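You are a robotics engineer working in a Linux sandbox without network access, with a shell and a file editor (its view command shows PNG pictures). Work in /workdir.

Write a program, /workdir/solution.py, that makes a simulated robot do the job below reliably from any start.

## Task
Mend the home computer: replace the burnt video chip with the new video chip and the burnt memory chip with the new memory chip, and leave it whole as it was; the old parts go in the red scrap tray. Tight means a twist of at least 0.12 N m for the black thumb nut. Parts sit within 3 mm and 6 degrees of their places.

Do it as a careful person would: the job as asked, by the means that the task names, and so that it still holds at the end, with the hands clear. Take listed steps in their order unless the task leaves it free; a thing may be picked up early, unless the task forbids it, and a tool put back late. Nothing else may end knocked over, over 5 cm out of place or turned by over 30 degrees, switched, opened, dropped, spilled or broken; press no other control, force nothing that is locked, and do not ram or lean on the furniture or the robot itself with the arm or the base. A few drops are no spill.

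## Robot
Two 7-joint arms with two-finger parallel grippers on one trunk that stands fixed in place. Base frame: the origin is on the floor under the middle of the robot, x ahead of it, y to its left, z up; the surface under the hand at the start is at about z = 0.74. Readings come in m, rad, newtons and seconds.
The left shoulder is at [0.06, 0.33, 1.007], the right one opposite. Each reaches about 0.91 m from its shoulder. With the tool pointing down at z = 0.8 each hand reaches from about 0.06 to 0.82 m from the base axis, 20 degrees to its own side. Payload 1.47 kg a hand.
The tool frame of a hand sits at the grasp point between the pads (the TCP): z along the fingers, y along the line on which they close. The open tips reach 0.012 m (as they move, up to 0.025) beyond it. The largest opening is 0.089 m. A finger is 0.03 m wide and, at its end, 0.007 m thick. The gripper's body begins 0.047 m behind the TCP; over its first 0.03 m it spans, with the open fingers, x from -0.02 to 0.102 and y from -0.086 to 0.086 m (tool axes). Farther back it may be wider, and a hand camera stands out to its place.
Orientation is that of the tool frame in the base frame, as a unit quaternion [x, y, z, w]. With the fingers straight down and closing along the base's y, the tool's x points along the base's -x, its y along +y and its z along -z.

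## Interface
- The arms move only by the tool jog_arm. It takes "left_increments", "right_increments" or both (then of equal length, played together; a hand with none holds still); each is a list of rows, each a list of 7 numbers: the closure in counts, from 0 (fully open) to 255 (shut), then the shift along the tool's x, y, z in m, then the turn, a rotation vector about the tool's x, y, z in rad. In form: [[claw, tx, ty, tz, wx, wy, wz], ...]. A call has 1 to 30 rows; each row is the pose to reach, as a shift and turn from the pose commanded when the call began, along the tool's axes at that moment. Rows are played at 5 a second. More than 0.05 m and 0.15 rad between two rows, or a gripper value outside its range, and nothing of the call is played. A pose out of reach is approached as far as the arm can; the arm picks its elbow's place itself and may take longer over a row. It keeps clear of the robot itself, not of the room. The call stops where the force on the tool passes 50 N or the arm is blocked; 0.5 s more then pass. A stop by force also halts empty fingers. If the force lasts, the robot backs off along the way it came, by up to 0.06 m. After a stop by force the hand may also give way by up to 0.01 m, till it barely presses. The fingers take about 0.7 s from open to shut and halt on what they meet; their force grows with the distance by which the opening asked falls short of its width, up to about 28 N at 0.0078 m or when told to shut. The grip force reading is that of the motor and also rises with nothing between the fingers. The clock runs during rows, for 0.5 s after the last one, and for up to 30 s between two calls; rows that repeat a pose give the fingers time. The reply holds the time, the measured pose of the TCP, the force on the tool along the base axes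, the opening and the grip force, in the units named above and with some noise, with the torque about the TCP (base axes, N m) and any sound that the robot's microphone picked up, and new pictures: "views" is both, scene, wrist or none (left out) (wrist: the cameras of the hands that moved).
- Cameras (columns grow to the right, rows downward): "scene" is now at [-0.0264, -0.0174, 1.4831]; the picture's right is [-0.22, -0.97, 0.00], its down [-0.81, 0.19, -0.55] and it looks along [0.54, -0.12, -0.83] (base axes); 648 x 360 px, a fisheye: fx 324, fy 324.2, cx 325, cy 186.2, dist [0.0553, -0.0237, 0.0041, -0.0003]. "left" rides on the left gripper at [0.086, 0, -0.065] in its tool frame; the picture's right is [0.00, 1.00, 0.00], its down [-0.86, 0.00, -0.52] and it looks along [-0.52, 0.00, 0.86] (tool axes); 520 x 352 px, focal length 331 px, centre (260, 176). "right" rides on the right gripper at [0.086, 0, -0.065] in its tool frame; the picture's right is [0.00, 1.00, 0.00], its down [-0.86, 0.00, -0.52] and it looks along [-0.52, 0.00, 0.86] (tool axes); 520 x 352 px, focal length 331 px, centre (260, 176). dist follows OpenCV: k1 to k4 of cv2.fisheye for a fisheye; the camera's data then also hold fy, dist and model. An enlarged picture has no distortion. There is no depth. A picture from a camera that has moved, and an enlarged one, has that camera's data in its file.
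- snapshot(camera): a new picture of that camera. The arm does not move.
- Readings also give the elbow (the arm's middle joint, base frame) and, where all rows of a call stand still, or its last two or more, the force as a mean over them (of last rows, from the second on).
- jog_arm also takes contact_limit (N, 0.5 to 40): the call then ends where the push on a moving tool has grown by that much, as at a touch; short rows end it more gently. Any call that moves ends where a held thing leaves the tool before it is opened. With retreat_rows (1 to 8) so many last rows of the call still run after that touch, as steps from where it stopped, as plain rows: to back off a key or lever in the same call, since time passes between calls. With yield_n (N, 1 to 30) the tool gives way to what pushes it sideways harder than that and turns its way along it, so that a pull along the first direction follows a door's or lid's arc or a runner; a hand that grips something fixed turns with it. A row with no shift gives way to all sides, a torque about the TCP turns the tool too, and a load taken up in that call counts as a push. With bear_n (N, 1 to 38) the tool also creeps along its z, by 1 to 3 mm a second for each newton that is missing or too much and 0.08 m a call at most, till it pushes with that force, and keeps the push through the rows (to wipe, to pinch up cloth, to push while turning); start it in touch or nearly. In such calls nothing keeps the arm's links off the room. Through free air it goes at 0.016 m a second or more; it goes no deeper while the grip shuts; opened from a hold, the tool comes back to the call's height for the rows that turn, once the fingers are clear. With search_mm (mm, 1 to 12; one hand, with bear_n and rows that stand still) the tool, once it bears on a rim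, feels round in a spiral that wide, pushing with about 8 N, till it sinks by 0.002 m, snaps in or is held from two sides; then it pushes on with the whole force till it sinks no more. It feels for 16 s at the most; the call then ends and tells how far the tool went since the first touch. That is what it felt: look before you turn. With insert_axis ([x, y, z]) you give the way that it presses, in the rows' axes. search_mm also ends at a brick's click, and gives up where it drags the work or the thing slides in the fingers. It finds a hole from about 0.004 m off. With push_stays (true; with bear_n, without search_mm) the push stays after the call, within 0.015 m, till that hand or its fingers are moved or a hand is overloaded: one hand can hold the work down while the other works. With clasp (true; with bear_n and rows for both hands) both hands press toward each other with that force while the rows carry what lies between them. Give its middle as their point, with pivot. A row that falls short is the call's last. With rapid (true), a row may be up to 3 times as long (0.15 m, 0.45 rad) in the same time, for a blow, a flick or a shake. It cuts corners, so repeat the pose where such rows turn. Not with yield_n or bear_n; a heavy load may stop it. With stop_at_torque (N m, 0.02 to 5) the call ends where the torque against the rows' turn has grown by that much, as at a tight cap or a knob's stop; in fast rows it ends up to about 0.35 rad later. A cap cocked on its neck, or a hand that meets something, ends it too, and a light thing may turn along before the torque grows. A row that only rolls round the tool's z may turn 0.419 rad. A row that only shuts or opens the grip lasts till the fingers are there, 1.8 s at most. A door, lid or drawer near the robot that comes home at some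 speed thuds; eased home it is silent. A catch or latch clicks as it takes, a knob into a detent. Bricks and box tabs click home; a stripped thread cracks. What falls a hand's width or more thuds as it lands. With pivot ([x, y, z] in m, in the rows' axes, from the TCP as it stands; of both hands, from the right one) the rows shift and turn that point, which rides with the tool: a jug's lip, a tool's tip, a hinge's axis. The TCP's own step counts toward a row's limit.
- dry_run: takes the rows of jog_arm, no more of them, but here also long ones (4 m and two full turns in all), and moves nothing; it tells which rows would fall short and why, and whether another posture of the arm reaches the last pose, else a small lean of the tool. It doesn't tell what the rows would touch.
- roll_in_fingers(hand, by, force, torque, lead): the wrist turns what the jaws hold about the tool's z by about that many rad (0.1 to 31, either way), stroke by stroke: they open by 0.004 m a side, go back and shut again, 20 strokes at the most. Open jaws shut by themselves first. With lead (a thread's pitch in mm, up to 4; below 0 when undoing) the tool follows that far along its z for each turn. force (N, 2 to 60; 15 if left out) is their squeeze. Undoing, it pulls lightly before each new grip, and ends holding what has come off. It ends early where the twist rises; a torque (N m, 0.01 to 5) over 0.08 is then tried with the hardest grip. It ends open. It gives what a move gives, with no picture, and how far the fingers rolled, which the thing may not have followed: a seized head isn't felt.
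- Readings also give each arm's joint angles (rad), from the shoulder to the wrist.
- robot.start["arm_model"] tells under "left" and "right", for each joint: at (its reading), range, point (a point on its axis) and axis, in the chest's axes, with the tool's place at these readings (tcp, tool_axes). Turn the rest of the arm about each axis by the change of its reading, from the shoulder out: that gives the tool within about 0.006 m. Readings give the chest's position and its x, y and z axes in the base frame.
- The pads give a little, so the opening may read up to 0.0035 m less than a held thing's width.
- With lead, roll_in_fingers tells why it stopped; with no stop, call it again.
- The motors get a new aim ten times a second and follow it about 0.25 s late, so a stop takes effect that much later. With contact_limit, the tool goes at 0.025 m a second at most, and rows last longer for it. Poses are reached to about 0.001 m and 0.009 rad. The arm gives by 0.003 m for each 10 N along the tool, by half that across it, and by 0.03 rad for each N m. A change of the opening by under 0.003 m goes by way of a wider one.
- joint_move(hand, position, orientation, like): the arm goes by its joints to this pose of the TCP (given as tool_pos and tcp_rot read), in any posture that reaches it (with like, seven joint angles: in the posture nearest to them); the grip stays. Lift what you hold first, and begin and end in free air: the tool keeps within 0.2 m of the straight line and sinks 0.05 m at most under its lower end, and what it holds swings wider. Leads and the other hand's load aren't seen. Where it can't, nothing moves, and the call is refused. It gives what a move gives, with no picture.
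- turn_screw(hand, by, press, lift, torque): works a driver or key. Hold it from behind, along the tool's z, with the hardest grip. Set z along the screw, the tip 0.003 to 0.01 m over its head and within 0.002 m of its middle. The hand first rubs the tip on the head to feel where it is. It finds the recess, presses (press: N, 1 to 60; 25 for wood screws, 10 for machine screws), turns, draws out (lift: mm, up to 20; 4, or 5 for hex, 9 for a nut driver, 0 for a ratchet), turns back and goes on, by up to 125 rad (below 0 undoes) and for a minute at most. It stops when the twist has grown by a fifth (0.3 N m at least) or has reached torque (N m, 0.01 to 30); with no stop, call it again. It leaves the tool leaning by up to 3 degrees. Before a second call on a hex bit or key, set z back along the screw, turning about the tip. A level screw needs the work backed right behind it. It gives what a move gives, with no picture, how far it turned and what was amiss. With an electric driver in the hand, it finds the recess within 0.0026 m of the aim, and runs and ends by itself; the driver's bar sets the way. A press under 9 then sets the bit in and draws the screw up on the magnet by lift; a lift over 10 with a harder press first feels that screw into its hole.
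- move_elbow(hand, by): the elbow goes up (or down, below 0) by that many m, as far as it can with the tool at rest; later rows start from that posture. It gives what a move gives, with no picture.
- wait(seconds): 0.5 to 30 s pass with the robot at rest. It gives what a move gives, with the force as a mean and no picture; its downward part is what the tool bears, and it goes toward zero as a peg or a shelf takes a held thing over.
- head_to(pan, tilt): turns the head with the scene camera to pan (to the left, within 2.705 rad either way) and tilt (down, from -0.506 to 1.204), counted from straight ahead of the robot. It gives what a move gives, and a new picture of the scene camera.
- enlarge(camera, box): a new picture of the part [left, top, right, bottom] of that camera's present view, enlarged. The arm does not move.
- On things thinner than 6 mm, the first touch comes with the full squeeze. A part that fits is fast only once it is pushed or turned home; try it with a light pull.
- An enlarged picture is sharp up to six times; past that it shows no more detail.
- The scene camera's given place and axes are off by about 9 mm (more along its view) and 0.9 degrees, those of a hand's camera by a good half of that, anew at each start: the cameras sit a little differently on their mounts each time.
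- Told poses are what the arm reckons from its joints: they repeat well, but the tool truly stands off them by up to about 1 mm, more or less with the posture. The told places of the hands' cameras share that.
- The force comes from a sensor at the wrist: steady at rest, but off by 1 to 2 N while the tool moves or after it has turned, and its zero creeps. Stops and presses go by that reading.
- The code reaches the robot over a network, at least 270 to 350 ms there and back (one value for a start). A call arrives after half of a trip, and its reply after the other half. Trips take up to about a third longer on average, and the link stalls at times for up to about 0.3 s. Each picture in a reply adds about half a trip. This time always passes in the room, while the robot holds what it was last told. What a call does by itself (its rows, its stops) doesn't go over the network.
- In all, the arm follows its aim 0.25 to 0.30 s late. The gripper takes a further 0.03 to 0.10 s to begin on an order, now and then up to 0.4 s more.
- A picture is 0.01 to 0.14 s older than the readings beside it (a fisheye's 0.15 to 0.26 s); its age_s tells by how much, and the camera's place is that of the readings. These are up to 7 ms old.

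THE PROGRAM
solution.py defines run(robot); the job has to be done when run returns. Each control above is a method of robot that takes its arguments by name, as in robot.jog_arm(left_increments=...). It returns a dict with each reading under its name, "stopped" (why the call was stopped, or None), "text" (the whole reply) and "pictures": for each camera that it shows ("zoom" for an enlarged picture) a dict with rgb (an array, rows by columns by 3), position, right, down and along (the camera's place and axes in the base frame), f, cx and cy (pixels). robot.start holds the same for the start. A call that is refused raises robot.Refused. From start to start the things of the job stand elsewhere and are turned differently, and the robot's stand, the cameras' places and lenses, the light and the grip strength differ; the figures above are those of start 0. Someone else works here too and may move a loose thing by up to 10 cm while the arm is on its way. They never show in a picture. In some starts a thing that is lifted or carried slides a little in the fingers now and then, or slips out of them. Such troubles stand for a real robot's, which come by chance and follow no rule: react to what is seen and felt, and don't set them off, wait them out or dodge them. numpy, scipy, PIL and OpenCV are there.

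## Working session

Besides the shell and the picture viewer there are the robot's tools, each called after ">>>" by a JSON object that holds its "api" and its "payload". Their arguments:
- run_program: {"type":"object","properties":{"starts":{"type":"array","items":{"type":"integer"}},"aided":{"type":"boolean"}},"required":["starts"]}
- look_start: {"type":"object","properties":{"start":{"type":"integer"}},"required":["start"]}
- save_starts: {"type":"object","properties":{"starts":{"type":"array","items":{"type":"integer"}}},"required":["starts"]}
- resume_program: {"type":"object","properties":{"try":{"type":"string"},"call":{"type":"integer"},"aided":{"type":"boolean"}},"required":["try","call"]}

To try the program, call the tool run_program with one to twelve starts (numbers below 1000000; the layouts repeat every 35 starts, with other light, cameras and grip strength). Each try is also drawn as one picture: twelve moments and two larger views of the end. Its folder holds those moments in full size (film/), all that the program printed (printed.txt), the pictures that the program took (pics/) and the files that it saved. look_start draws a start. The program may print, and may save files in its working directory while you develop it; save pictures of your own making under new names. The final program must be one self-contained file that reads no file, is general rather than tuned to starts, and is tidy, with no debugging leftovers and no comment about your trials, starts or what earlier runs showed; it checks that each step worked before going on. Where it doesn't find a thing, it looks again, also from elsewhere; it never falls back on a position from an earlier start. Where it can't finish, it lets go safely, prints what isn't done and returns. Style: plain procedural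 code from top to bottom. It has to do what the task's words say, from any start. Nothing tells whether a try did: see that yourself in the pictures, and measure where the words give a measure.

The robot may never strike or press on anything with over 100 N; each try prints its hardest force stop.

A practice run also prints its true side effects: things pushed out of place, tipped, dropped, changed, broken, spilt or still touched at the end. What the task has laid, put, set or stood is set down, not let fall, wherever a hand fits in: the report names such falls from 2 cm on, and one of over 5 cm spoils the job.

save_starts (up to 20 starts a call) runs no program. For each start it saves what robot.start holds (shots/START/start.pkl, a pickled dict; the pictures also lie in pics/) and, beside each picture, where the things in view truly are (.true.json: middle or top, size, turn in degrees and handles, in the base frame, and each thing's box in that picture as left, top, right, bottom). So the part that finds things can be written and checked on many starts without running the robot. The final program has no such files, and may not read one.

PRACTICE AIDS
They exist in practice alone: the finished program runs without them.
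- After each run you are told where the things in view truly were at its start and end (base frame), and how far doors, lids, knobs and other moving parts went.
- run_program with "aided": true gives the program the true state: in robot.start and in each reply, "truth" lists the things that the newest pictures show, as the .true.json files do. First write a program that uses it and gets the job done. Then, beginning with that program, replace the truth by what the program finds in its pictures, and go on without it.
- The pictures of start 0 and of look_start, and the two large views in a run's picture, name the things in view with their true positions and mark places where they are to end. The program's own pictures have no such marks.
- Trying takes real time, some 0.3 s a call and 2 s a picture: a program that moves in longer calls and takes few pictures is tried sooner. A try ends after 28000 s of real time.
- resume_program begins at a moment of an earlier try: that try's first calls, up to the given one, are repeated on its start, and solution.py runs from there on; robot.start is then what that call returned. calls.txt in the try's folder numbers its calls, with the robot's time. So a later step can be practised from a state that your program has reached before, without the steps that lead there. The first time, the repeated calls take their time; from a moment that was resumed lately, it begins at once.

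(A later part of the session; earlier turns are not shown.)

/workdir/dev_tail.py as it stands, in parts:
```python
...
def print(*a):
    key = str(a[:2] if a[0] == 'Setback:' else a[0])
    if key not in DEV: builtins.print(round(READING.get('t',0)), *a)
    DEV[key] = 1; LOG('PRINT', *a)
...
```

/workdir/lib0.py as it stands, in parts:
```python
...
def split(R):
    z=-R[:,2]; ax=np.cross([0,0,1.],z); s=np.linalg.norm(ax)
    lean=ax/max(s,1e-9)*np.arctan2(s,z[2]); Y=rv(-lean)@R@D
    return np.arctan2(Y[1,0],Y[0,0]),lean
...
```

```bash
cd /workdir && cat src/a_models.py src/b_robot.py
```

```text
"""Mend the home computer: swap its burnt video and memory chips and close it again.

Poses are 4 x 4 matrices. A part's frame lies in the middle of its foot, with x along
its long side and z up. The computer's frame lies on the bench, under the middle of
its shield. Shapes are written in mm; everything else is in m, rad and N.
"""
import itertools

import cv2
import numpy as np
from scipy.spatial.transform import Rotation

MM = 0.001
DEG = np.pi / 180
UP = np.array([0.0, 0.0, 1.0])


# ---------------------------------------------------------------- geometry

def first(entry):
    return entry[0]


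def frame(place=(0, 0, 0), turn=(0, 0, 0)):
    """A pose from a position and a rotation vector."""
    pose = np.eye(4)
    pose[:3, :3] = cv2.Rodrigues(np.array(turn, float))[0]
    pose[:3, 3] = place
    return pose


def turn_of(pose):
    return Rotation.from_matrix(pose[:3, :3]).as_rotvec()


def between(pose, other):
    """The other pose, seen from pose."""
    return np.linalg.inv(pose) @ other


def placed(pose, points):
    return np.asarray(points) @ pose[:3, :3].T + pose[:3, 3]


def moved(pose, shift=(0, 0, 0), turn=(0, 0, 0)):
    """The pose shifted along, and turned in place about, the base axes."""
    result = frame(turn=turn) @ pose
    result[:3, 3] = pose[:3, 3] + shift
    return result


def at_height(pose, z):
    return moved(pose, UP * (z - pose[2, 3]))


def yaw_of(pose):
    return np.arctan2(pose[1, 0], pose[0, 0])


def tilt_of(pose):
    return np.arccos(np.clip(pose[2, 2], -1, 1))


def levelled(pose, limit=6 * DEG):
    """The pose set upright if it nearly is so."""
    return frame(pose[:3, 3], UP * yaw_of(pose)) if tilt_of(pose) < limit else pose


def apart(pose, other):
    """The level distance between two poses."""
    return np.linalg.norm(pose[:2, 3] - other[:2, 3])


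def wrapped(angle):
    return (angle + np.pi) % (2 * np.pi) - np.pi


def pointing(place, yaw, lean=(0, 0, 0)):
    """A tool pose with the fingers down and the camera toward yaw, then leaned over."""
    return frame(place, lean) @ frame(turn=UP * yaw) @ frame(turn=(np.pi, 0, 0))


def yaw_and_lean(pose):
    """The yaw and the lean from which pointing() makes this tool pose."""
    axis = np.array([pose[1, 2], -pose[0, 2], 0])
    lean = axis * np.arccos(np.clip(-pose[2, 2], -1, 1)) / (np.linalg.norm(axis) + 1e-12)
    return yaw_of(frame(turn=-lean) @ pose), lean


def leaned(place, yaw, roll, lean):
    """A tool pose rolled toward one finger, then leaned about the line on which they close."""
    return pointing(place, yaw) @ frame(turn=(roll, 0, 0)) @ frame(turn=(0, lean, 0))


def swung(pose, pivot, angle):
    """The pose turned about the upright line through pivot."""
    return frame(pivot, UP * angle) @ frame(-pivot) @ pose


def angle_between(pose, other):
    return np.arccos(np.clip(((pose[:3, :3] * other[:3, :3]).sum() - 1) / 2, -1, 1))


def close_to(pose, other, distance, angle):
    return np.linalg.norm((pose - other)[:3, 3]) < distance and angle_between(pose, other) < angle


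def box(x0, x1, y0, y1, z0, z1):
    return np.array(list(itertools.product((x0, x1), (y0, y1), {z0, z1}))) * MM


def disc(x, y, radius, z0, z1):
    angles = np.arange(24) * np.pi / 12
    return np.array([(x + radius * np.cos(a), y + radius * np.sin(a), z)
                     for a in angles for z in {z0, z1}]) * MM


def lattice(corners, spacing):
    """Points that fill the box round the corners."""
    sides = [np.linspace(low, high, int(np.ceil((high - low) / spacing)) + 1)
             for low, high in zip(corners.min(axis=0), corners.max(axis=0))]
    return np.stack(np.meshgrid(*sides), axis=-1).reshape(-1, 3)


# ---------------------------------------------------------------- the things of the job
# A shape is (corners of a convex solid, colour, tint). The tint is the mix of red, green
# and blue in which its outline stands out; without one the outline is not measured.
# Shapes are listed from the bottom up.

BACKGROUND, BLACK, WHITE, TIN = (110, 110, 110), (42, 42, 43), (205, 205, 200), (160, 160, 158)
YELLOW, SKY, LIME, PINK = (150, 128, 36), (72, 122, 162), (85, 150, 90), (190, 115, 140)
GREEN, BLUE, RED, BROWN = (30, 85, 50), (52, 82, 135), (122, 36, 32), (78, 54, 36)
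LIGHT, DARK, ANY_TINT = (0.3, 0.5, 0.2), (-0.3, -0.5, -0.2), (0.0, 0.0, 0.0)
REDDER, BLUER, UNBLUE = (1.0, -1.0, 0.0), (0.0, -1.0, 1.0), (0.0, 0.0, -1.0)
STUDS = {"far left nut": (-62, 48), "far right nut": (62, 48), "near nut": (62, -48)}
VIDEO_SOCKET, MEMORY_SOCKET = (-4, 36), (-6, -35)
OTHER_CHIPS = ((114, -38, 36, PINK), (114, -2, 36, LIME), (-4, 1, 51, WHITE))  # x, y, length, label
SHIELD_TOP, TRAY_FLOOR = 43, 4
PROPPED = [(0, 0, 0), (0, 24, 0), (0, -24, 0), (29, 0, 0), (-29, 0, 0)]
THINGS = {}


def shifted(shapes, x, y, z):
    return [(points + np.array([x, y, z]) * MM, colour, tint) for points, colour, tint in shapes]


def corners_of(shapes):
    return np.vstack([points for points, _, _ in shapes])


def span_of(shapes):
    return np.linalg.norm(np.ptp(corners_of(shapes), axis=0))


def middle_of(shapes, pose):
    return placed(pose, (corners_of(shapes).min(axis=0) + corners_of(shapes).max(axis=0)) / 2)


def chip_shapes(length, colour, burnt=False):
    half = length / 2
    shapes = [(box(0.5 - half, half - 0.5, -8, 8, 0, 5), None, None),
              (box(-half, half, -7, 7, 4, 9), BLACK, None),
              (box(-0.29 * length, 0.395 * length, -5.1, 5.1, 9, 9), colour, LIGHT),
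              (disc(3.6 - half, 0, 2.95, 9, 9), WHITE, LIGHT)]
    if burnt:
        for size, shade in ((7, BROWN), (5, (48, 41, 36))):
            blotch = disc(0, 0, size, 9, 9) * [length / 28, 1, 1]
            shapes.append((blotch + [0.08 * length * MM, 0, 0], shade, None))
    return shapes


def shield_shapes():
    shapes = [(box(-74, 74, -60, 60, 0, 31), None, None)]
    shapes += [(box(-52, 50, y - 16, y + 16, 31, 31), TIN, None) for y in (-28, 28)]
    for x, y in itertools.product(range(-44, 41, 7), (-28, 28)):
        shapes.append((box(x, x + 2.5, y - 10, y + 10, 31, 31), (80, 80, 78), DARK))
    shapes += [(disc(x, y, 3.5, 31, 31), (80, 80, 78), DARK) for x, y in STUDS.values()]
    return shapes + [(box(-20, 20, -2, 2, 31, 49), None, None)]


def nut_shapes():
    side, face, bore = (28, 28, 29), (40, 39, 42), (6, 6, 6)
    return [(disc(0, 0, 2.75, 0, 0), bore, DARK), (disc(0, 0, 6.4, 0, 0), face, ANY_TINT),
            (disc(0, 0, 6.4, 0, 5), side, ANY_TINT), (disc(0, 0, 10, 5, 5), face, ANY_TINT),
            (disc(0, 0, 10, 5, 16), side, ANY_TINT), (disc(0, 0, 10, 16, 16), face, ANY_TINT),
            (disc(0, 0, 2.75, 16, 16), bore, DARK)]


def sink_shapes():
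    metal, gaps = (125, 48, 38), (58, 20, 16)
    fins = [(box(-19, 19, y - 0.95, y + 0.95, 18, 18), metal, (1.0, -0.5, 0.0)) for y in range(-10, 11, 5)]
    return [(box(-19, 19, -11, 11, 0, 18), metal, REDDER), (box(-19, 19, -11, 11, 18, 18), gaps, None)] + fins


def clock_shapes():
    bracket = [box(41.5, 44, -14, 14, 0, 4.8), box(35, 44, -14, -11.5, 0, 4.8), box(35, 44, 11.5, 14, 0, 4.8)]
    walls = [wall * [end, 1, 1] for wall in bracket for end in (-1, 1)]
    return [(wall * [1, 1, 0], WHITE, LIGHT) for wall in walls] + [(wall, TIN, None) for wall in walls] + [
        (box(-44.8, 44.8, -14.8, 14.8, 4.8, 6.6), BLUE, BLUER),
        (box(-37.4, -30.6, -9.9, 9.9, 6.6, 9.4), BLACK, UNBLUE),
        (box(-26.4, -19.6, -9.9, 9.9, 6.6, 9.4), BLACK, UNBLUE),
        (disc(30, 0, 6, 9.6, 9.6), (170, 170, 175), (1.0, 0.0, 0.0)),
        (box(-9.7, 13.7, -11.7, 11.7, 6.6, 14.5), BLACK, UNBLUE)]


def tray_shapes():
    rim = np.vstack([disc(x, y, 8, 22, 22) for x in (-53.8, 53.8) for y in (-36.3, 36.3)])
    return [(np.vstack([rim, rim * [1, 1, 0]]), RED, REDDER),
            (box(-57, 57, -39, 39, TRAY_FLOOR, TRAY_FLOOR), RED, None)]


def computer_shapes():
    shapes = [(box(-88, 158, -82, 82, 0, 18), (160, 170, 155), None),
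              (box(-78, 148, -76, 76, 12, 12), GREEN, None),
              (box(112, 144, 26, 68, 12, 30), TIN, None)]
    for (x, y), half in ((VIDEO_SOCKET, 27.5), (MEMORY_SOCKET, 20)):
        shapes.append((box(x - half, x + half, y - 9.7, y + 9.7, 12, 14.8), BLACK, None))
    shapes += [(box(x - 2.5, x + 2.5, -46, -24, 12, 26), BLACK, None) for x in (-44, 32)]
    for x, y, length, colour in OTHER_CHIPS:
        shapes += shifted(chip_shapes(length, colour), x, y, 13)
    return shapes + [(disc(x, y, 4, 12, 55), (80, 85, 30), None) for x, y in STUDS.values()]


def shut_computer_shapes():
    nuts = [shape for x, y in STUDS.values() for shape in shifted(nut_shapes(), x, y, SHIELD_TOP)]
    return computer_shapes() + shifted(shield_shapes(), 0, 0, 12) + nuts


def add_thing(name, shapes):
    """Enter a thing; its pose is None till it is seen, and is sure once it is measured.

    tilts are the ways in which it may lie, rivals the things that it may be mistaken
    for, and enough is the quality of a fit at which it counts as recognised.
    """
    points = corners_of(shapes) / MM
    (x0, y0, _), (x1, y1, top) = points.min(axis=0), points.max(axis=0)
    THINGS[name] = {"shapes": shapes, "bounds": box(x0, x1, y0, y1, 0, top), "top": top * MM,
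                    "radius": np.linalg.norm(points[:, :2], axis=1).max() * MM,
                    "tilts": (), "rivals": (), "enough": 0.63, "pose": None, "sure": False}


def add_part(name, shapes, hold, tips, seat, entry):
    """Enter a part of the computer.

    hold is the box that the fingers take to fit it, with their tips that many mm above
    the foot. seat is its place in the computer; entry is how far above that it starts to go in.
    """
    add_thing(name, shapes)
    THINGS[name].update(hold=box(*hold), tips=tips * MM, seat=frame(np.array(seat) * MM),
                        entry=entry * MM, seated=False)


def list_things():
    THINGS.clear()
    add_thing("computer", computer_shapes())
    add_thing("scrap tray", tray_shapes())
    add_thing("chip pad", [(box(-35.5, 35.5, -37.5, 37.5, 0, 8), PINK, REDDER)])
    for name, stud in STUDS.items():
        add_part(name, nut_shapes(), (-10, 10, -10, 10, 0, 16), 3, (*stud, SHIELD_TOP), 11.6)
        THINGS[name].update(tilts=[(angle, 0, 0) for angle in (0, 180, 90, 56)], enough=0.55)
    add_part("shield", shield_shapes(), (-20, 20, -2, 2, 31, 49), 34.5, (0, 0, 12), 13)
    add_part("heat sink", sink_shapes(), (-19, 19, -11, 11, 0, 18), 7, (*VIDEO_SOCKET, 18), 4.8)
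    add_part("clock board", clock_shapes(), (-10, 14, -12, 12, 6.6, 15), 8, (*MEMORY_SOCKET, 21), 4.8)
    THINGS["shield"]["tilts"] = [(0, 0, 0), (15, 0, 0), (-15, 0, 0), (0, 15, 0), (0, -15, 0)]
    THINGS["heat sink"]["tilts"] = PROPPED + [(180, 0, 0), (90, 0, 0), (-90, 0, 0), (0, 90, 0)]
    THINGS["clock board"]["tilts"] = PROPPED + [(180, 0, 0), (110, 0, 0), (-110, 0, 0)]
    for kind, length, colour, socket in (("video", 51, YELLOW, VIDEO_SOCKET),
                                         ("memory", 36, SKY, MEMORY_SOCKET)):
        for state in ("burnt", "new"):
            add_part(f"{state} {kind} chip", chip_shapes(length, colour, state == "burnt"),
                     (-length / 2, length / 2, -8, 8, 0, 9), 3.6, (*socket, 13), 4.5)
            rivals = [chip_shapes(length, other) for other in (WHITE, LIME, PINK)]
            rivals.append(chip_shapes(length, colour, state != "burnt"))
            THINGS[f"{state} {kind} chip"].update(tilts=PROPPED, rivals=rivals)


def seat_of(name):
    return THINGS["computer"]["pose"] @ THINGS[name]["seat"]


# ---------------------------------------------------------------- the robot and the room round it

SIDE = {"left": 1, "right": -1}
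BENCH_Z = 0.74
ARM_LENGTH, WRIST_BACK, WRIST_ASIDE, WRIST_RANGE = 0.645, 0.247, 0.076, 2.8
REST_POSTURE = (0.1, 0.5, -0.6, 1.6, 0.3, 1.1, -2.2)  # elbow up and a little out
FULL_OPENING, FINGER_HALF_WIDTH = 0.0889, 0.015
CAMERA_MOUNT, PALM = (0.086, 0, -0.065), box(-25, 115, -65, 65, -47, -47)
FARTHEST_LOOKOUT, WORK_RADIUS, TRUNK_CLEARANCE = 0.86, 0.45, 0.3
CLUTTER_ASIDE, CLUTTER_HEIGHT = 0.32, 0.09
SHEET_BEHIND, SHEET_SLOPE = 0.265, 1.4  # instruction sheets lean on the wall behind the computer
MAP_MIDDLE, MAP_REACH, MAP_CELL = np.array([0.6, 0, BENCH_Z]), 0.7, 2 * MM

READING = {}   # the newest readings
SOUNDS = []    # what the microphone has picked up
SHOULDER = {}  # per hand
AIM = {}       # per hand: the commanded pose
OPENING = {}   # per hand: the commanded opening
BIAS = {}      # per camera or hand: the shift that makes their told places agree
HELD = {}      # hand, name, width and grip (the pose in the tool frame) of the part being carried
BENCH = {}     # maps: the "places" of their cells, "bare" where nothing lies, "heights" of other things


class Setback(Exception):
    """A step went wrong, but may be tried again."""


def note(reply):
    READING.update(reply)
    SOUNDS.extend(line for line in reply["text"].splitlines() if line.startswith("heard"))
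    return reply


def tool_of(hand):
    """The measured pose of the tool."""
    turn = Rotation.from_quat(READING[hand + "_tcp_rot"]).as_rotvec()
    return frame(READING[hand + "_tool_pos"] + BIAS[hand], turn)


def wrist_of(hand):
    """The angle of the last joint, counted so that it grows with the tool's yaw."""
    return SIDE[hand] * READING[hand + "_joint angles"][6]


def usual_yaw(hand):
    """The yaw that has the hand's camera on its inner side."""
    return -SIDE[hand] * np.pi / 2


def bearing(hand, pose):
    return np.arctan2(pose[1, 3] - SHOULDER[hand][1], pose[0, 3] - SHOULDER[hand][0])


def tip_reach(opening):
    """How far the fingertips stand out beyond the TCP."""
    return np.sqrt(0.055 ** 2 - (min(opening, FULL_OPENING) / 2 - 0.009) ** 2) - 0.030


def finger_blocks(opening):
    tip, half = tip_reach(opening) / MM, opening / 2 / MM
    return [box(-wide, wide, side * half, side * (half + thick), -47, tip - back)
            for side in (-1, 1) for wide, thick, back in ((15, 7, 0), (15, 13, 17), (16, 22, 42))]


def hand_points(opening):
    blocks = finger_blocks(opening) + [box(-20, 102, -86, 86, -55, -47), box(-45, 115, -50, 50, -85, -77)]
    return np.vstack([lattice(block, 8 * MM) for block in blocks])


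def spare_reach(hand, pose):
    """How much farther the arm could stretch with the tool in this pose."""
    way = pose[:3, 3] - WRIST_BACK * pose[:3, 2] - SHOULDER[hand]
    along = way @ pose[:3, 2]
    return ARM_LENGTH - np.hypot(np.sqrt(way @ way - along ** 2) - WRIST_ASIDE, along)


def in_reach(hand, pose):
    """The pose, leaned about the fingertips by as little as the arm needs to get there."""
    tips = placed(pose, UP * tip_reach(0))
    axis = np.array([np.sin(bearing(hand, pose)), -np.cos(bearing(hand, pose)), 0])
    step = frame(tips, axis * 0.5 * DEG) @ frame(-tips)
    while spare_reach(hand, pose) < 0 and pose[2, 2] < -0.4:
        pose = step @ pose
    return pose


def strain(hand, pose):
    """How awkward a pose is for the arm; infinite where it should not go."""
    (yaw, lean), way = yaw_and_lean(pose), bearing(hand, pose)
    twist, spare = abs(wrapped(yaw - way - 0.15 * SIDE[hand])), spare_reach(hand, pose)
    inward = max(-pose[:2, 2] @ (np.cos(way), np.sin(way)), 0)
    cramped = max(spare - 0.3, TRUNK_CLEARANCE - placed(pose, -UP * WRIST_BACK)[0], 0)
    if twist > 2.7 or inward > 0.5 or cramped > 0.1 or spare < 0:
        return np.inf
    return np.linalg.norm(lean) + inward + 8 * cramped + 0.05 * twist ** 2 + 0.1 * at_rest(hand)


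def rest_pose(hand):
    return pointing((0.56, 0.58 * SIDE[hand], 0.97), usual_yaw(hand))


def at_rest(hand):
    return apart(AIM[hand], rest_pose(hand)) < 0.02


def hand_for(pose):
    """The hand that is best placed to work at this pose."""
    if HELD:
        return HELD["hand"]
    return max(SIDE, key=lambda hand: min(spare_reach(hand, pointing(pose[:3, 3], 0)), 0.02)
               - 0.03 * at_rest(hand) + 0.01 * SIDE[hand] * pose[1, 3])


def cells(points):
    """The columns and rows of the maps at which these points lie."""
    last = 2 * round(MAP_REACH / MAP_CELL)
    return np.clip(np.round((points[:, :2] - MAP_MIDDLE[:2]) / MAP_CELL) + last // 2, 0, last).astype(np.int32)


def relief(thing):
    """A map of the heights of a thing's upper side; parts, unlike the computer and the tray, have no hollows."""
    layer = np.zeros_like(BENCH["heights"])
    slopes = np.array([axis / axis[2] for axis in (UP, *thing["pose"][:3, :3].T) if abs(axis[2]) > 0.5]).T
    for points, _, _ in thing["shapes"]:
        corners = placed(thing["pose"], points)
        outline = cells(corners)
        inside = np.zeros(np.ptp(outline, axis=0)[::-1] + 1, np.uint8)
        cv2.fillConvexPoly(inside, cv2.convexHull(outline - outline.min(axis=0)), 1)
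        rows, columns = (np.argwhere(inside) + outline.min(axis=0)[::-1]).T
        tops = ((corners @ slopes).max(axis=0) - BENCH["places"][rows, columns, :2] @ slopes[:2]).min(axis=1)
        layer[rows, columns] = np.maximum(tops, layer[rows, columns]) if "seat" in thing else tops
    return layer


def height_map(margin, without=None):
    """How high the things on the bench stand, each grown sideways by margin."""
    heights = BENCH["heights"]
    for name, thing in THINGS.items():
        if thing["pose"] is not None and name not in (without, HELD.get("name")):
            heights = np.maximum(heights, relief(thing))
    size = 2 * round(margin / MAP_CELL) + 1
    return cv2.dilate(heights, cv2.getStructuringElement(cv2.MORPH_ELLIPSE, (size, size)))


def clearance(heights, pose, points):
    """How far the points, fixed to this pose, could sink before they touch anything."""
    points = placed(pose, points)
    columns, rows = cells(points).T
    return (points[:, 2] - heights[rows, columns]).min()


def ground_at(place, without):
    """The height of the surface on which a thing would come to lie at that place."""
    columns, rows = cells(place + lattice(box(-10, 10, -10, 10, 0, 0), 4 * MM)).T
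    return np.median(height_map(0, without)[rows, columns])


# ---------------------------------------------------------------- moving

def jog(robot, hand, rows, **options):
    """Play rows of (opening, shift, turn) and keep track of the commanded pose."""
    before = tool_of(hand)
    table = [[round(255 * max(1 - opening / FULL_OPENING, 0)), *map(float, shift), *map(float, turn)]
             for opening, shift, turn in rows]
    reply = note(robot.jog_arm(**{hand + "_increments": table}, **options))
    OPENING[hand], shift, turn = rows[-1]
    straight = np.linalg.norm(turn) < DEG and np.linalg.norm(shift) > 2 * MM
    if straight and "row's line" in reply["text"]:
        way = AIM[hand][:3, :3] @ shift / np.linalg.norm(shift)
        AIM[hand] = moved(AIM[hand], way * (way @ (tool_of(hand) - AIM[hand])[:3, 3]))
    elif reply["stopped"] or "out of reach" in reply["text"]:
        AIM[hand] = tool_of(hand)
    else:
        AIM[hand] = AIM[hand] @ frame(shift, turn)
        AIM[hand] = frame(AIM[hand][:3, 3], turn_of(AIM[hand]))
    if HELD.get("hand") == hand:
        check_hold(robot, reply, before)
    return reply


def check_hold(robot, reply, before):
    """Notice a part that has slipped out since the tool was at before, and keep in mind where."""
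    hand, name = HELD["hand"], HELD["name"]
    if "left the tool" in reply["text"]:
        note(robot.wait(seconds=1.0))
    if READING[hand + "_opening"] < 0.35 * HELD["width"]:
        last = moved(before, (tool_of(hand) - before)[:3, 3] / 2) @ HELD["grip"]
        fallen = at_height(levelled(last, np.inf), ground_at(last[:3, 3], name))
        THINGS[name].update(pose=fallen, sure=False, seated=False)
        HELD.clear()
        set_opening(robot, hand, READING[hand + "_opening"] + 5 * MM)
        raise Setback(f"the {name} slipped out of the fingers")


def set_opening(robot, hand, opening):
    jog(robot, hand, [(opening, (0, 0, 0), (0, 0, 0))])


def path(hand, goal, stride):
    """Poses on the straight way to goal, turning the way that the last joint allows."""
    start = AIM[hand]
    (yaw, lean), (goal_yaw, goal_lean) = yaw_and_lean(start), yaw_and_lean(goal)
    turn = wrapped(goal_yaw - yaw)
    wrist = wrist_of(hand) + turn - bearing(hand, goal) + bearing(hand, start)
    turn += wrapped(wrist) - wrist
    shift, tip = goal[:3, 3] - start[:3, 3], goal_lean - lean
    count = int(max(np.linalg.norm(shift) / stride, (abs(turn) + np.linalg.norm(tip)) / 0.145)) + 1
    return [pointing(start[:3, 3] + share * shift, yaw + share * turn, lean + share * tip)
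            for share in np.arange(1, count + 1) / count]


def glide(robot, hand, goal, opening=None, **options):
    """Move straight to goal. Tells whether a touch, asked for by contact_limit, ended it."""
    opening = OPENING[hand] if opening is None else opening
    for _ in range(5):
        steps = [between(AIM[hand], pose) for pose in path(hand, goal, 0.025 if HELD else 0.045)]
        reply = jog(robot, hand, [(opening, step[:3, 3], turn_of(step)) for step in steps[:20]], **options)
        if reply["stopped"] and "left the tool" not in reply["text"]:
            if options:
                return True
            raise Setback(f"the {hand} arm was stopped: {reply['stopped']}")
        if len(steps) <= 20 and not reply["stopped"] and close_to(tool_of(hand), goal, 0.01, 5 * DEG):
            return False
    raise Setback(f"the {hand} arm did not get to its goal")


def settle(robot, hand, goal):
    """Take out what is left of the error after a move to goal."""
    tips = UP * tip_reach(0)
    for _ in range(3):
        now = tool_of(hand)
        if np.linalg.norm(placed(now, tips) - placed(goal, tips)) < 0.4 * MM and angle_between(now, goal) < 0.4 * DEG:
            break
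        AIM[hand] = now
        glide(robot, hand, goal)
    AIM[hand] = goal


def travel(robot, hand, goal, opening=None):
    """Go up, across and down to goal, clear of all known things and of the other hand."""
    for side in SIDE if apart(goal, rest_pose(hand)) > 0.02 else ():
        if side != hand or (not HELD and abs(READING[hand + "_joint angles"][0] - REST_POSTURE[0]) > 2.0):
            rest(robot, side)
    points = hand_points(READING[hand + "_opening"])
    if opening is not None:
        points = np.vstack([points, hand_points(opening)])
    if HELD.get("hand") == hand:
        points = np.vstack([points, placed(HELD["grip"], lattice(THINGS[HELD["name"]]["bounds"], 8 * MM))])
    tallest_loose = THINGS["scrap tray" if THINGS["shield"]["seated"] else "shield"]["top"]
    heights = np.maximum(height_map(12 * MM), BENCH_Z + tallest_loose - 6 * MM)
    start, goal = AIM[hand], in_reach(hand, goal)
    level = 12 * MM + max(pose[2, 3] - clearance(heights, pose, points)
                          for pose in [start] + path(hand, goal, 0.01))
    if level > start[2, 3] + 2 * MM:
        glide(robot, hand, in_reach(hand, at_height(start, level)))
    if level > goal[2, 3] + 2 * MM:
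        glide(robot, hand, in_reach(hand, at_height(goal, level)), opening)
    glide(robot, hand, goal, opening)


def rest(robot, hand):
    """Take a hand out of the way, and its arm back into the posture that it works best in."""
    goal = rest_pose(hand)
    if not at_rest(hand):
        travel(robot, hand, goal)
    if abs(np.subtract(READING[hand + "_joint angles"], REST_POSTURE)).max() > 1.0:
        note(robot.joint_move(hand=hand, position=list(goal[:3, 3] - BIAS[hand]), like=list(REST_POSTURE),
                              orientation=list(Rotation.from_matrix(goal[:3, :3]).as_quat())))
        AIM[hand] = tool_of(hand)


def feel_down(robot, hand, depth, force):
    """Lower the tool by depth at the most; tells whether it met that force."""
    return glide(robot, hand, moved(AIM[hand], -UP * depth), contact_limit=force)
```

```bash
cd /workdir && cat x_torque.py dev_tail.py snaps.py lg.sh mv.sh; ls runs | tail -30
```

```text
def run(robot):
    robot = Proxy(robot)
    note(robot.start); list_things(); h = 'left'
    for c in (*SIDE, 'scene'): BIAS[c] = np.zeros(3)
    AIM[h] = tool_of(h); OPENING[h] = 0.0; SHOULDER[h] = np.array([0.06, 0.33, 1.007])
    def show(tag, r):
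        builtins.print(tag, r['t'], r[h + '_tool_pos'], r[h + '_force'], ' | '.join(l for l in r['text'].split('\n') if not l.startswith(('left_', 'right_', 'chest', 'head p', 't:')))[:230])
    still = [(0.0, (0, 0, 0), (0, 0, 0))]
    show('start', robot.start); z0 = tool_of(h)[2, 3]
    for f, n in ((3, 5), (5, 5), (7, 5), (10, 5), (10, 2), (15, 8)):
        show('bear %d %d' % (f, n), jog(robot, h, still * n, bear_n=f))
    for f in (8, 10, 10):
        for k in range(5): show('up', jog(robot, h, [(0.0, -UP * 0.0008, (0, 0, 0))]))
        show('bear %d' % f, jog(robot, h, still * 5, bear_n=f))
    show('open', jog(robot, h, [(0.028, (0, 0, 0), (0, 0, 0))]))


# ================= development only =================
import pickle, builtins, time, traceback, functools
np.set_printoptions(precision=1, suppress=True, linewidth=200)
DEV = {"n": 0, "depth": 0, "truth": {}, "t0": time.time()}
def LOG(*a):
    with open('log.txt', 'a') as f: builtins.print(f"{READING.get('t',0):6.1f}" + ' ' * (1+DEV['depth']), *a, file=f, sep=' ')
def print(*a):
    key = str(a[:2] if a[0] == 'Setback:' else a[0])
    if key not in DEV: builtins.print(round(READING.get('t',0)), *a)
    DEV[key] = 1; LOG('PRINT', *a)
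def SH(x):
    if isinstance(x, np.ndarray) and x.shape == (4, 4):
        t = tilt_of(x) / DEG
        return '(%.1f %.1f %.1f y%.1f t%.1f)' % (*(x[:3, 3] * 1000), yaw_of(x) / DEG, t if t<110 else t-180)
    if isinstance(x, (float, np.floating)): return '%.4f' % x
    if isinstance(x, dict): return 'view%s' % x.get('n') if 'told' in x else '{..}'
    if isinstance(x, (list, tuple)): return '[' + ' '.join(SH(y) for y in x[:4]) + ']' if len(x) and not isinstance(x[0], tuple) else '[..]'
    if isinstance(x, (str, int, bool, np.bool_)) or x is None: return str(x)
    return ''
def TRUE(name):
    key = {'shield': 'tin shield', 'computer': 'tin shield'}.get(name, 'thumb nut' if 'nut' in name else name)
    return ' '.join('T[%s y%s t%s z%s]' % (np.round(np.array(t['centre']) * 1000).astype(int), t.get('yaw'), t.get('tilt'), t.get('foot_top_z')) for t in READING.get('truth') or [] if key in t['name'] and 'centre' in t and 'goal' not in t['name'])
def spy(fn, after=None, before=False):
    f = globals()[fn]
    @functools.wraps(f)
    def g(*a, **k):
        args = ' '.join(SH(x) for x in a).strip()
        if before: LOG('>', fn, args); DEV['depth'] += 1
        t = time.process_time()
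        try: r = f(*a, **k)
        finally: DEV['depth'] -= before
        t = time.process_time() - t
        LOG(fn, args, '->', SH(r), after(r, *a, **k) if after else '', 'cpu%.1f' % t if t > 1.5 and not before else '')
        return r
    globals()[fn] = g
_view_from = view_from
def view_from(picture, camera):
    v = _view_from(picture, camera); v['n'] = DEV['n']; DEV['n'] += 1
    pickle.dump(dict(pic=picture, view={k: x for k, x in v.items() if k != 'rgb'}, lens={k: x.copy() for k, x in LENS.items()}, truth=DEV.get('last'), t=READING.get('t'), held=dict(HELD), bias={k: x.copy() for k, x in BIAS.items()},
                     things={k: (t['pose'], t['sure'], t.get('seated')) for k, t in THINGS.items()}), open('v%03d.pkl' % v['n'], 'wb'))
    return v
class Proxy:
    def __init__(s, robot): s.r = robot; s.start = robot.start; s.Refused = robot.Refused; s.calls = 0
    def __getattr__(s, name):
        def call(**k):
            r = getattr(s.r, name)(**k); s.calls += 1; DEV['calls'] = s.calls
            if r.get('pictures') and r.get('truth') is not None: DEV['last'] = READING['truth'] = r['truth']
            skip = ('left_', 'right_', 'chest', 'head p', 't:', 'left joints', 'right joints')
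            extra = ' | '.join(l for l in r['text'].split('\n') if not l.startswith(skip)).replace('the force on the tool changed by as much as was asked', 'TOUCH').replace("; the commanded pose now lies on the row's line, as far along as the tool got", '')
            if name == 'joint_move': LOG('joint_move', k['hand'], READING[k['hand'] + '_joint angles'], r[k['hand'] + '_joint angles'])
            if name == 'jog_arm':
                h = 'left' if 'left_increments' in k else 'right'
                with open('moves.txt', 'a') as f: builtins.print(s.calls, r['t'], h[0], len(k[h + '_increments']), k[h + '_increments'][-1][0], {a: b for a, b in k.items() if 'incr' not in a} or '', SH(frame(r[h + '_tool_pos'] + BIAS[h], Rotation.from_quat(r[h + '_tcp_rot']).as_rotvec())), 'F', r[h + '_force'], 'Mz', r[h + '_moment'][2], 'op', r[h + '_opening'], r[h + '_gripper_force'], 'j', ' '.join('%.1f'%x for x in r[h + '_joint angles']), extra[:200], file=f)
            if any(w in extra for w in ('reach', 'left the', 'blocked', 'thud', 'crack', 'passed')) and name not in ('enlarge','snapshot'): LOG('!!', s.calls, extra[:250])
            return r
        return call
spy('sight', lambda r, v, s, *a, **k: 'sup %.2f like %.2f' % (support(v, s, r), likeness(v, s, r)))
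spy('combine', lambda r, vs, s, *a, **k: ' '.join('%.2f/%.2f' % (support(v, s, r), likeness(v, s, r)) for v in vs))
spy('examine', lambda r, robot, name, *a, **k: TRUE(name))
spy('calibrate', lambda r, robot, h: '%s bias %s %s' % (LENS[h] * 1000, BIAS[h] * 1000, TRUE('computer')), True)
spy('get_bearings', lambda r, robot: ' '.join(n + SH(THINGS[n]['pose']) for n in THINGS if not THINGS[n]['sure']) + str({k: b * 1000 for k, b in BIAS.items()}), True)
spy('inspect_grip', lambda r, robot: SH(HELD['grip']) + SH(tool_of(HELD['hand']) @ HELD['grip']) + TRUE(HELD['name']))
spy('examine_pins', lambda r, robot, name, *a, **k: TRUE(name))
spy('combine_pins')
for _f in ('changes', 'candidates', 'plan_proper_grip', 'plan_any_grip', 'plan_tray_place', 'plan_free_place', 'insert', 'unscrew', 'screw_on', 'tighten'): spy(_f)
spy('set_down')
spy('take', lambda r, *a: SH(HELD['grip']) + ' op %s' % READING[HELD['hand'] + '_opening'])
def _saved(fn):
    f = globals()[fn]
    @functools.wraps(f)
    def g(robot, name, *a):
        LOG('>>>', fn, name, 'call', DEV.get('calls'), 'real', round(time.time() - DEV['t0']))
        pickle.dump({k: globals()[k] for k in ('THINGS', 'SHOULDER', 'AIM', 'OPENING', 'BIAS', 'HELD', 'BENCH', 'LENS', 'SURVEYS')}, open('s%04d.pkl' % DEV['calls'], 'wb'))
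        return f(robot, name, *a)
    globals()[fn] = g
for _f in ('take_off', 'scrap', 'fit'): _saved(_f)
_run = run
def run(robot):
    try: _run(Proxy(robot))
    except Exception: print(traceback.format_exc()[-900:])
    LOG('END real', round(time.time() - DEV['t0']), 'pictures', DEV['n'])
import re,glob,sys
for d in sorted(sum((glob.glob('runs/%s*'%a) for a in sys.argv[1:]),[])):
    M=[l for l in open(d+'/moves.txt')]; out=[]
    for l in open(d+'/log.txt'):
        m=re.search(r'>>> (\w+) (.*) call',l)
        if m: name=m[2]
        if ' insert ' in l and 'True' in l and 'nut' not in name:
            t=float(l.split()[0]); near=[x for x in M if t-4<float(x.split()[1])<t+3]
            out.append(name.replace('new ','')[:5]+':'+','.join('%s@%.0f'%(w,float(x.split()[1])-t) for x in near for w in re.findall(r'snap|pop|thud|crack|click',x)))
    print(d[5:],*out)
#!/bin/bash
# lg.sh run t0 t1 [grep -v pattern]
awk -v a=$2 -v b=$3 '$1>=a && $1<=b' runs/$1/log.txt | grep -v "${4:-zzzz}" | sed -E 's/(sight view[0-9]+|combine \[[^]]*\]).* -> /\1 -> /; s/ t0\.0\)/)/g; s/  +/ /g' | cut -c1-${W:-230}
#!/bin/bash
awk -v a=$2 -v b=$3 '$2>=a && $2<=b' runs/$1/moves.txt | sed -E "s/\{'contact_limit': /{c/; s/stopped in row [0-9]+ \((left|right) hand\)://; s/  +/ /g" | cut -c1-${W:-170}
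020_start37
020_start38
020_start39
020_start40
020_start42
020_start43
020_start44
020_start46
020_start48
020_start49
020_start50
020_start51
022_start43
023_start104
023_start114
023_start116
023_start120
023_start123
023_start125
023_start127
023_start131
023_start132
023_start133
023_start135
023_start136
024_start135
025_start135
026_start135
027_start114
028_start135
```

```bash
cd /workdir && python3 snaps.py 023; cat runs/028*/printed.txt | head -60
```

```text
023_start104 video:snap@0 heat :snap@0 memor:snap@0 clock:snap@0 shiel:
023_start114 video:snap@0 heat :snap@0 memor: clock:snap@0 shiel:
023_start116 video:snap@0 heat :snap@0 memor: clock:snap@0 shiel:
023_start120 video:snap@0 heat :snap@0 memor: clock:snap@0 shiel:
023_start123 video:snap@0 heat :snap@0 memor:snap@0 clock:snap@0 shiel:
023_start125 video:snap@0 heat :snap@0 memor:snap@0 clock:snap@0 shiel:
023_start127 video:snap@0 heat :snap@0 memor:snap@0 clock:snap@0 shiel:
023_start131 video:snap@0 heat :snap@0 memor:snap@0 clock:snap@0 shiel:
023_start132 video:snap@0,pop@1 heat :snap@0,snap@0 memor:snap@0 clock:snap@0 shiel:
023_start133 video:snap@0 heat :snap@0 memor:snap@0 clock:snap@0 shiel:
023_start135 video: heat :snap@0,snap@0 memor:snap@0 clock:snap@0 shiel:
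023_start136 video:snap@0 heat :snap@0 memor:snap@0 clock:snap@0 shiel:
start 565.8 [0.651, 0.0721, 0.7843] [0.0, 0.1, 0.9] left joints allow a turn about the tool's z of: [2.269, -4.712] | stopped in row 1 (left hand): the force on the tool changed by as much as was asked; the commanded pose now lies on the row's line, as far along as the tool got
bear 3 5 567.7 [0.651, 0.072, 0.784] [-1.3, 0.3, 3.3] left joints allow a turn about the tool's z of: [2.269, -4.712]
bear 5 5 569.7 [0.6511, 0.0719, 0.7839] [-2.1, 0.6, 5.5] left joints allow a turn about the tool's z of: [2.269, -4.712]
bear 7 5 571.6 [0.6512, 0.0721, 0.7836] [-4.1, 1.4, 8.6] left joints allow a turn about the tool's z of: [2.269, -4.712]
bear 10 5 573.5 [0.6511, 0.0719, 0.7836] [-2.9, 1.0, 9.6] left joints allow a turn about the tool's z of: [2.269, -4.712]
bear 10 2 574.9 [0.6511, 0.0718, 0.7836] [-2.9, 1.1, 9.4] left joints allow a turn about the tool's z of: [2.269, -4.712]
bear 15 8 577.3 [0.6512, 0.0717, 0.7835] [-5.8, 1.4, 15.4] left joints allow a turn about the tool's z of: [2.269, -4.712]
up 578.4 [0.6512, 0.0717, 0.7835] [-5.0, 0.9, 13.8] left joints allow a turn about the tool's z of: [2.269, -4.712]
up 579.5 [0.6511, 0.0717, 0.7836] [-4.2, 0.7, 12.1] left joints allow a turn about the tool's z of: [2.269, -4.712]
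up 580.6 [0.6512, 0.0717, 0.7835] [-5.3, 0.7, 11.4] left joints allow a turn about the tool's z of: [2.269, -4.712]
up 581.7 [0.6511, 0.0717, 0.7836] [-2.4, 0.0, 9.0] left joints allow a turn about the tool's z of: [2.269, -4.712]
up 582.7 [0.6511, 0.0717, 0.7836] [-2.8, 0.2, 9.0] left joints allow a turn about the tool's z of: [2.269, -4.712]
bear 8 584.6 [0.6512, 0.0717, 0.7836] [-3.6, 0.1, 8.3] left joints allow a turn about the tool's z of: [2.269, -4.712]
up 585.7 [0.651, 0.0718, 0.7837] [-0.9, -0.3, 5.9] left joints allow a turn about the tool's z of: [2.269, -4.712]
up 586.8 [0.6511, 0.0718, 0.7837] [-2.1, 0.7, 5.5] left joints allow a turn about the tool's z of: [2.269, -4.712]
up 587.9 [0.6511, 0.0718, 0.7837] [-2.2, 0.8, 5.6] left joints allow a turn about the tool's z of: [2.269, -4.712]
up 589.0 [0.6511, 0.0718, 0.7837] [-1.3, 0.4, 4.1] left joints allow a turn about the tool's z of: [2.269, -4.712]
up 590.2 [0.6511, 0.0719, 0.7838] [-0.7, 0.2, 2.6] left joints allow a turn about the tool's z of: [2.269, -4.712]
bear 10 592.0 [0.6512, 0.0717, 0.7836] [-4.8, 1.2, 10.1] left joints allow a turn about the tool's z of: [2.269, -4.712]
up 593.1 [0.651, 0.0717, 0.7836] [-2.0, -0.1, 7.7] left joints allow a turn about the tool's z of: [2.269, -4.712]
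up 594.2 [0.651, 0.0718, 0.7836] [-2.0, 0.1, 7.6] left joints allow a turn about the tool's z of: [2.269, -4.712]
up 595.4 [0.6511, 0.0718, 0.7836] [-2.6, 0.0, 6.7] left joints allow a turn about the tool's z of: [2.269, -4.712]
up 596.5 [0.6511, 0.0718, 0.7837] [-2.1, -0.3, 5.4] left joints allow a turn about the tool's z of: [2.269, -4.712]
up 597.6 [0.6511, 0.0718, 0.7838] [-1.7, 0.6, 4.1] left joints allow a turn about the tool's z of: [2.269, -4.712]
bear 10 599.5 [0.6511, 0.0717, 0.7836] [-3.3, 1.4, 9.6] left joints allow a turn about the tool's z of: [2.269, -4.712]
open 601.2 [0.6512, 0.0719, 0.7829] [-0.1, 0.3, 0.4] left joints allow a turn about the tool's z of: [2.269, -4.712]
```

```bash
cd /workdir && cat > tmp/ins.py <<'E'
import re,glob,sys
for d in sorted(glob.glob('runs/%s*'%sys.argv[1])):
    M=[l for l in open(d+'/moves.txt')]
    for l in open(d+'/log.txt'):
        m=re.search(r'>>> (\w+) (.*) call',l)
        if m: name=m[2]
        if ' take ' in l and 'op' in l: tk=l.split('->')[1].strip()
        if 'inspect_grip' in l: ig=l.split('->')[1].strip()
        if ' insert ' in l and 'True' in l and 'chip' in name:
            t=float(l.split()[0]); near=[x for x in M if t-0.5<float(x.split()[1])<t+0.3]
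            x=near[-1]
            print(d[-3:],name[4:9],'SNAP' if 'snap' in x else '----',tk[5:],ig[5:],re.search(r'\(.*op \S+',x)[0], x.split()[0],x.split()[2])
E
python3 tmp/ins.py 023
```

```text
104 video SNAP (-0.3 -0.4 28.3 y-0.0 t-0.4) op 0.0159 (-0.5 -0.0 28.7 y0.0 t-0.1)(600.8 71.9 768.6 y-89.6 t0.4) (601.1 71.4 781.5 y-89.6 t-0.2) F [-1.1, 0.9, -0.2] Mz -0.01 op 0.0159 272 l
104 memor SNAP (-0.1 0.4 28.6 y0.3 t-0.4) op 0.0159 (-0.8 0.1 28.5 y0.1 t-1.5)(530.2 74.0 770.3 y-89.7 t1.2) (530.1 72.9 780.9 y-89.6 t-1.2) F [0.4, 1.4, -0.3] Mz 0.0 op 0.0159 382 l
114 video SNAP (-0.2 -0.1 28.3 y-179.7 t-0.3) op 0.016 (-0.5 0.1 28.3 y-180.0 t-0.3)(651.2 -28.0 767.8 y-89.9 t0.1) (650.7 -27.3 780.9 y89.8 t-0.2) F [1.0, 2.0, -4.5] Mz 0.03 op 0.016 394 r
114 memor ---- (0.0 -0.1 28.9 y-0.1 t-0.3) op 0.016 (-0.3 0.0 29.2 y-0.1 t-1.0)(579.4 -24.9 769.1 y-90.0 t0.6) (579.5 -26.0 782.8 y-90.2 t-0.9) F [0.3, 0.5, 0.9] Mz 0.0 op 0.016 501 l
116 video SNAP (-0.2 0.2 28.9 y0.5 t-0.2) op 0.016 (-0.6 -0.1 29.1 y0.1 t-0.4)(701.8 124.2 769.0 y-88.9 t0.4) (701.8 121.9 781.8 y-89.8 t-0.5) F [0.5, -0.2, 0.6] Mz 0.0 op 0.016 488 l
116 memor ---- (-0.2 0.4 27.4 y-0.1 t-2.2) op 0.016 (-0.7 -0.1 28.0 y-0.1 t-1.4)(632.6 124.8 769.4 y-89.7 t0.9) (630.8 125.0 780.6 y-89.8 t-1.7) F [-0.1, 0.3, 0.3] Mz 0.0 op 0.016 595 l
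120 video SNAP (-0.0 -0.2 28.8 y0.2 t-0.2) op 0.0141 (0.1 -0.0 30.6 y0.0 t-0.2)(701.5 71.4 767.6 y-89.6 t0.2) (701.3 71.8 783.7 y-90.1 t-0.2) F [0.1, -0.1, 0.0] Mz 0.01 op 0.0141 380 l
120 memor ---- (0.1 -0.3 28.6 y-179.8 t-0.3) op 0.016 (-0.0 -0.9 30.4 y-179.9 t-0.5)(630.8 73.0 767.8 y-89.9 t0.8) (630.0 73.0 783.8 y90.0 t-0.6) F [-0.5, 0.0, 1.2] Mz -0.02 op 0.0152 482 l
123 video SNAP (0.2 -0.3 27.6 y179.7 t-0.4) op 0.016 (0.2 -0.0 27.6 y-180.0 t-0.4)(651.0 123.1 768.2 y-90.7 t0.2) (651.7 123.0 780.5 y89.8 t-0.6) F [1.8, -0.1, -1.8] Mz 0.01 op 0.016 356 l
123 memor SNAP (0.3 -0.1 28.8 y-0.0 t-0.3) op 0.016 (0.3 -0.0 29.2 y0.0 t-0.8)(581.0 125.6 769.2 y-90.1 t1.0) (581.0 125.1 781.4 y-90.0 t-0.7) F [0.1, 0.3, 0.1] Mz 0.01 op 0.016 527 l
125 video SNAP (-0.2 0.5 28.3 y-0.4 t-0.2) op 0.0159 (-0.4 0.3 28.6 y0.0 t-0.4)(650.4 123.3 769.1 y-90.5 t0.3) (651.0 122.7 781.2 y-90.0 t-0.3) F [0.3, 0.1, 0.2] Mz -0.03 op 0.0159 283 l
125 memor SNAP (-0.0 0.3 28.6 y180.0 t-0.1) op 0.0159 (-0.4 0.0 28.8 y-180.0 t-0.5)(579.6 124.7 769.3 y-90.1 t0.6) (579.9 124.9 781.3 y89.8 t-0.3) F [0.1, -0.4, 0.4] Mz -0.02 op 0.0159 386 l
127 video SNAP (0.7 -0.2 27.4 y-0.0 t-0.3) op 0.0159 (0.5 -0.2 27.6 y-0.0 t-0.2)(701.2 122.4 769.3 y-89.6 t0.1) (700.9 122.2 780.6 y-89.9 t-0.5) F [1.4, -0.1, 0.8] Mz 0.01 op 0.0159 231 l
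127 memor SNAP (0.5 0.4 28.8 y-0.0 t-0.2) op 0.0159 (-0.3 -0.1 28.8 y-0.1 t-1.1)(631.1 124.8 769.7 y-89.8 t1.0) (630.0 123.6 781.4 y-89.8 t-1.0) F [0.7, 0.2, -0.6] Mz 0.01 op 0.0159 375 l
131 video SNAP (-0.2 -0.1 28.0 y179.8 t-0.3) op 0.016 (-0.7 0.1 30.6 y179.8 t-0.3)(600.4 -77.6 767.1 y-90.6 t0.2) (600.9 -77.2 783.8 y89.7 t-0.3) F [0.0, 0.1, 0.5] Mz 0.01 op 0.014 233 r
131 memor SNAP (-0.1 0.3 28.8 y-180.0 t-0.1) op 0.016 (-0.2 0.1 28.8 y-179.8 t-0.4)(530.8 -75.1 769.3 y-90.1 t0.4) (530.2 -75.8 781.4 y90.0 t-0.3) F [0.4, -2.0, -1.9] Mz 0.01 op 0.016 340 r
132 video SNAP (0.2 -0.1 28.6 y-179.8 t-3.6) op 0.016 (0.0 -0.5 29.1 y-180.0 t-3.4)(600.7 22.1 770.5 y-89.8 t0.6) (599.9 22.7 781.5 y90.2 t-3.4) F [1.9, -0.2, -5.2] Mz -0.03 op 0.016 247 l
132 memor SNAP (1.5 0.1 29.0 y-179.9 t-0.3) op 0.016 (1.5 -0.1 29.0 y180.0 t-0.8)(528.5 24.8 768.8 y-89.9 t0.7) (530.0 23.4 781.6 y90.2 t-0.6) F [1.4, 0.6, -1.5] Mz 0.0 op 0.016 354 r
133 video SNAP (0.1 0.6 28.3 y-0.5 t-0.3) op 0.0161 (0.4 0.4 28.3 y-0.4 t-0.8)(700.1 73.4 770.0 y-89.9 t0.8) (701.6 73.5 780.7 y-90.2 t-0.9) F [0.3, 0.1, -0.1] Mz 0.01 op 0.0161 335 l
133 memor SNAP (0.2 0.4 28.9 y0.0 t-0.3) op 0.0161 (-0.3 0.2 29.5 y-0.1 t-0.8)(631.0 75.3 768.9 y-89.5 t0.6) (630.5 74.4 782.0 y-89.7 t-0.6) F [0.2, 0.0, -1.7] Mz 0.0 op 0.0161 467 l
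135 video ---- (0.0 -0.1 28.9 y0.1 t-0.3) op 0.0152 (-0.9 0.6 30.5 y-0.0 t-0.2)(651.9 71.8 760.0 y-90.2 t0.3) (651.2 72.1 783.8 y-90.1 t-0.5) F [0.0, 0.1, 0.9] Mz 0.02 op 0.0152 270 l
135 memor SNAP (-0.0 0.3 28.8 y179.9 t-0.2) op 0.016 (-0.4 0.1 29.1 y179.9 t-0.5)(580.1 73.5 769.0 y-90.2 t0.7) (579.9 74.6 781.6 y89.7 t-0.7) F [0.2, -1.3, -0.6] Mz 0.02 op 0.016 372 l
136 video SNAP (0.5 -0.2 28.0 y-179.6 t-0.3) op 0.016 (0.2 -0.2 28.3 y-179.8 t-0.5)(601.6 22.2 769.4 y-90.1 t0.5) (601.2 22.2 781.1 y90.2 t-0.4) F [-0.3, 0.4, -0.2] Mz 0.0 op 0.016 553 l
136 memor SNAP (-0.3 0.0 28.5 y-179.7 t-0.6) op 0.016 (-0.3 -0.3 28.5 y-179.9 t-0.5)(529.8 24.8 769.2 y-89.9 t0.6) (530.1 25.4 781.2 y90.2 t-0.6) F [0.7, 0.2, -0.7] Mz 0.0 op 0.016 666 r
```

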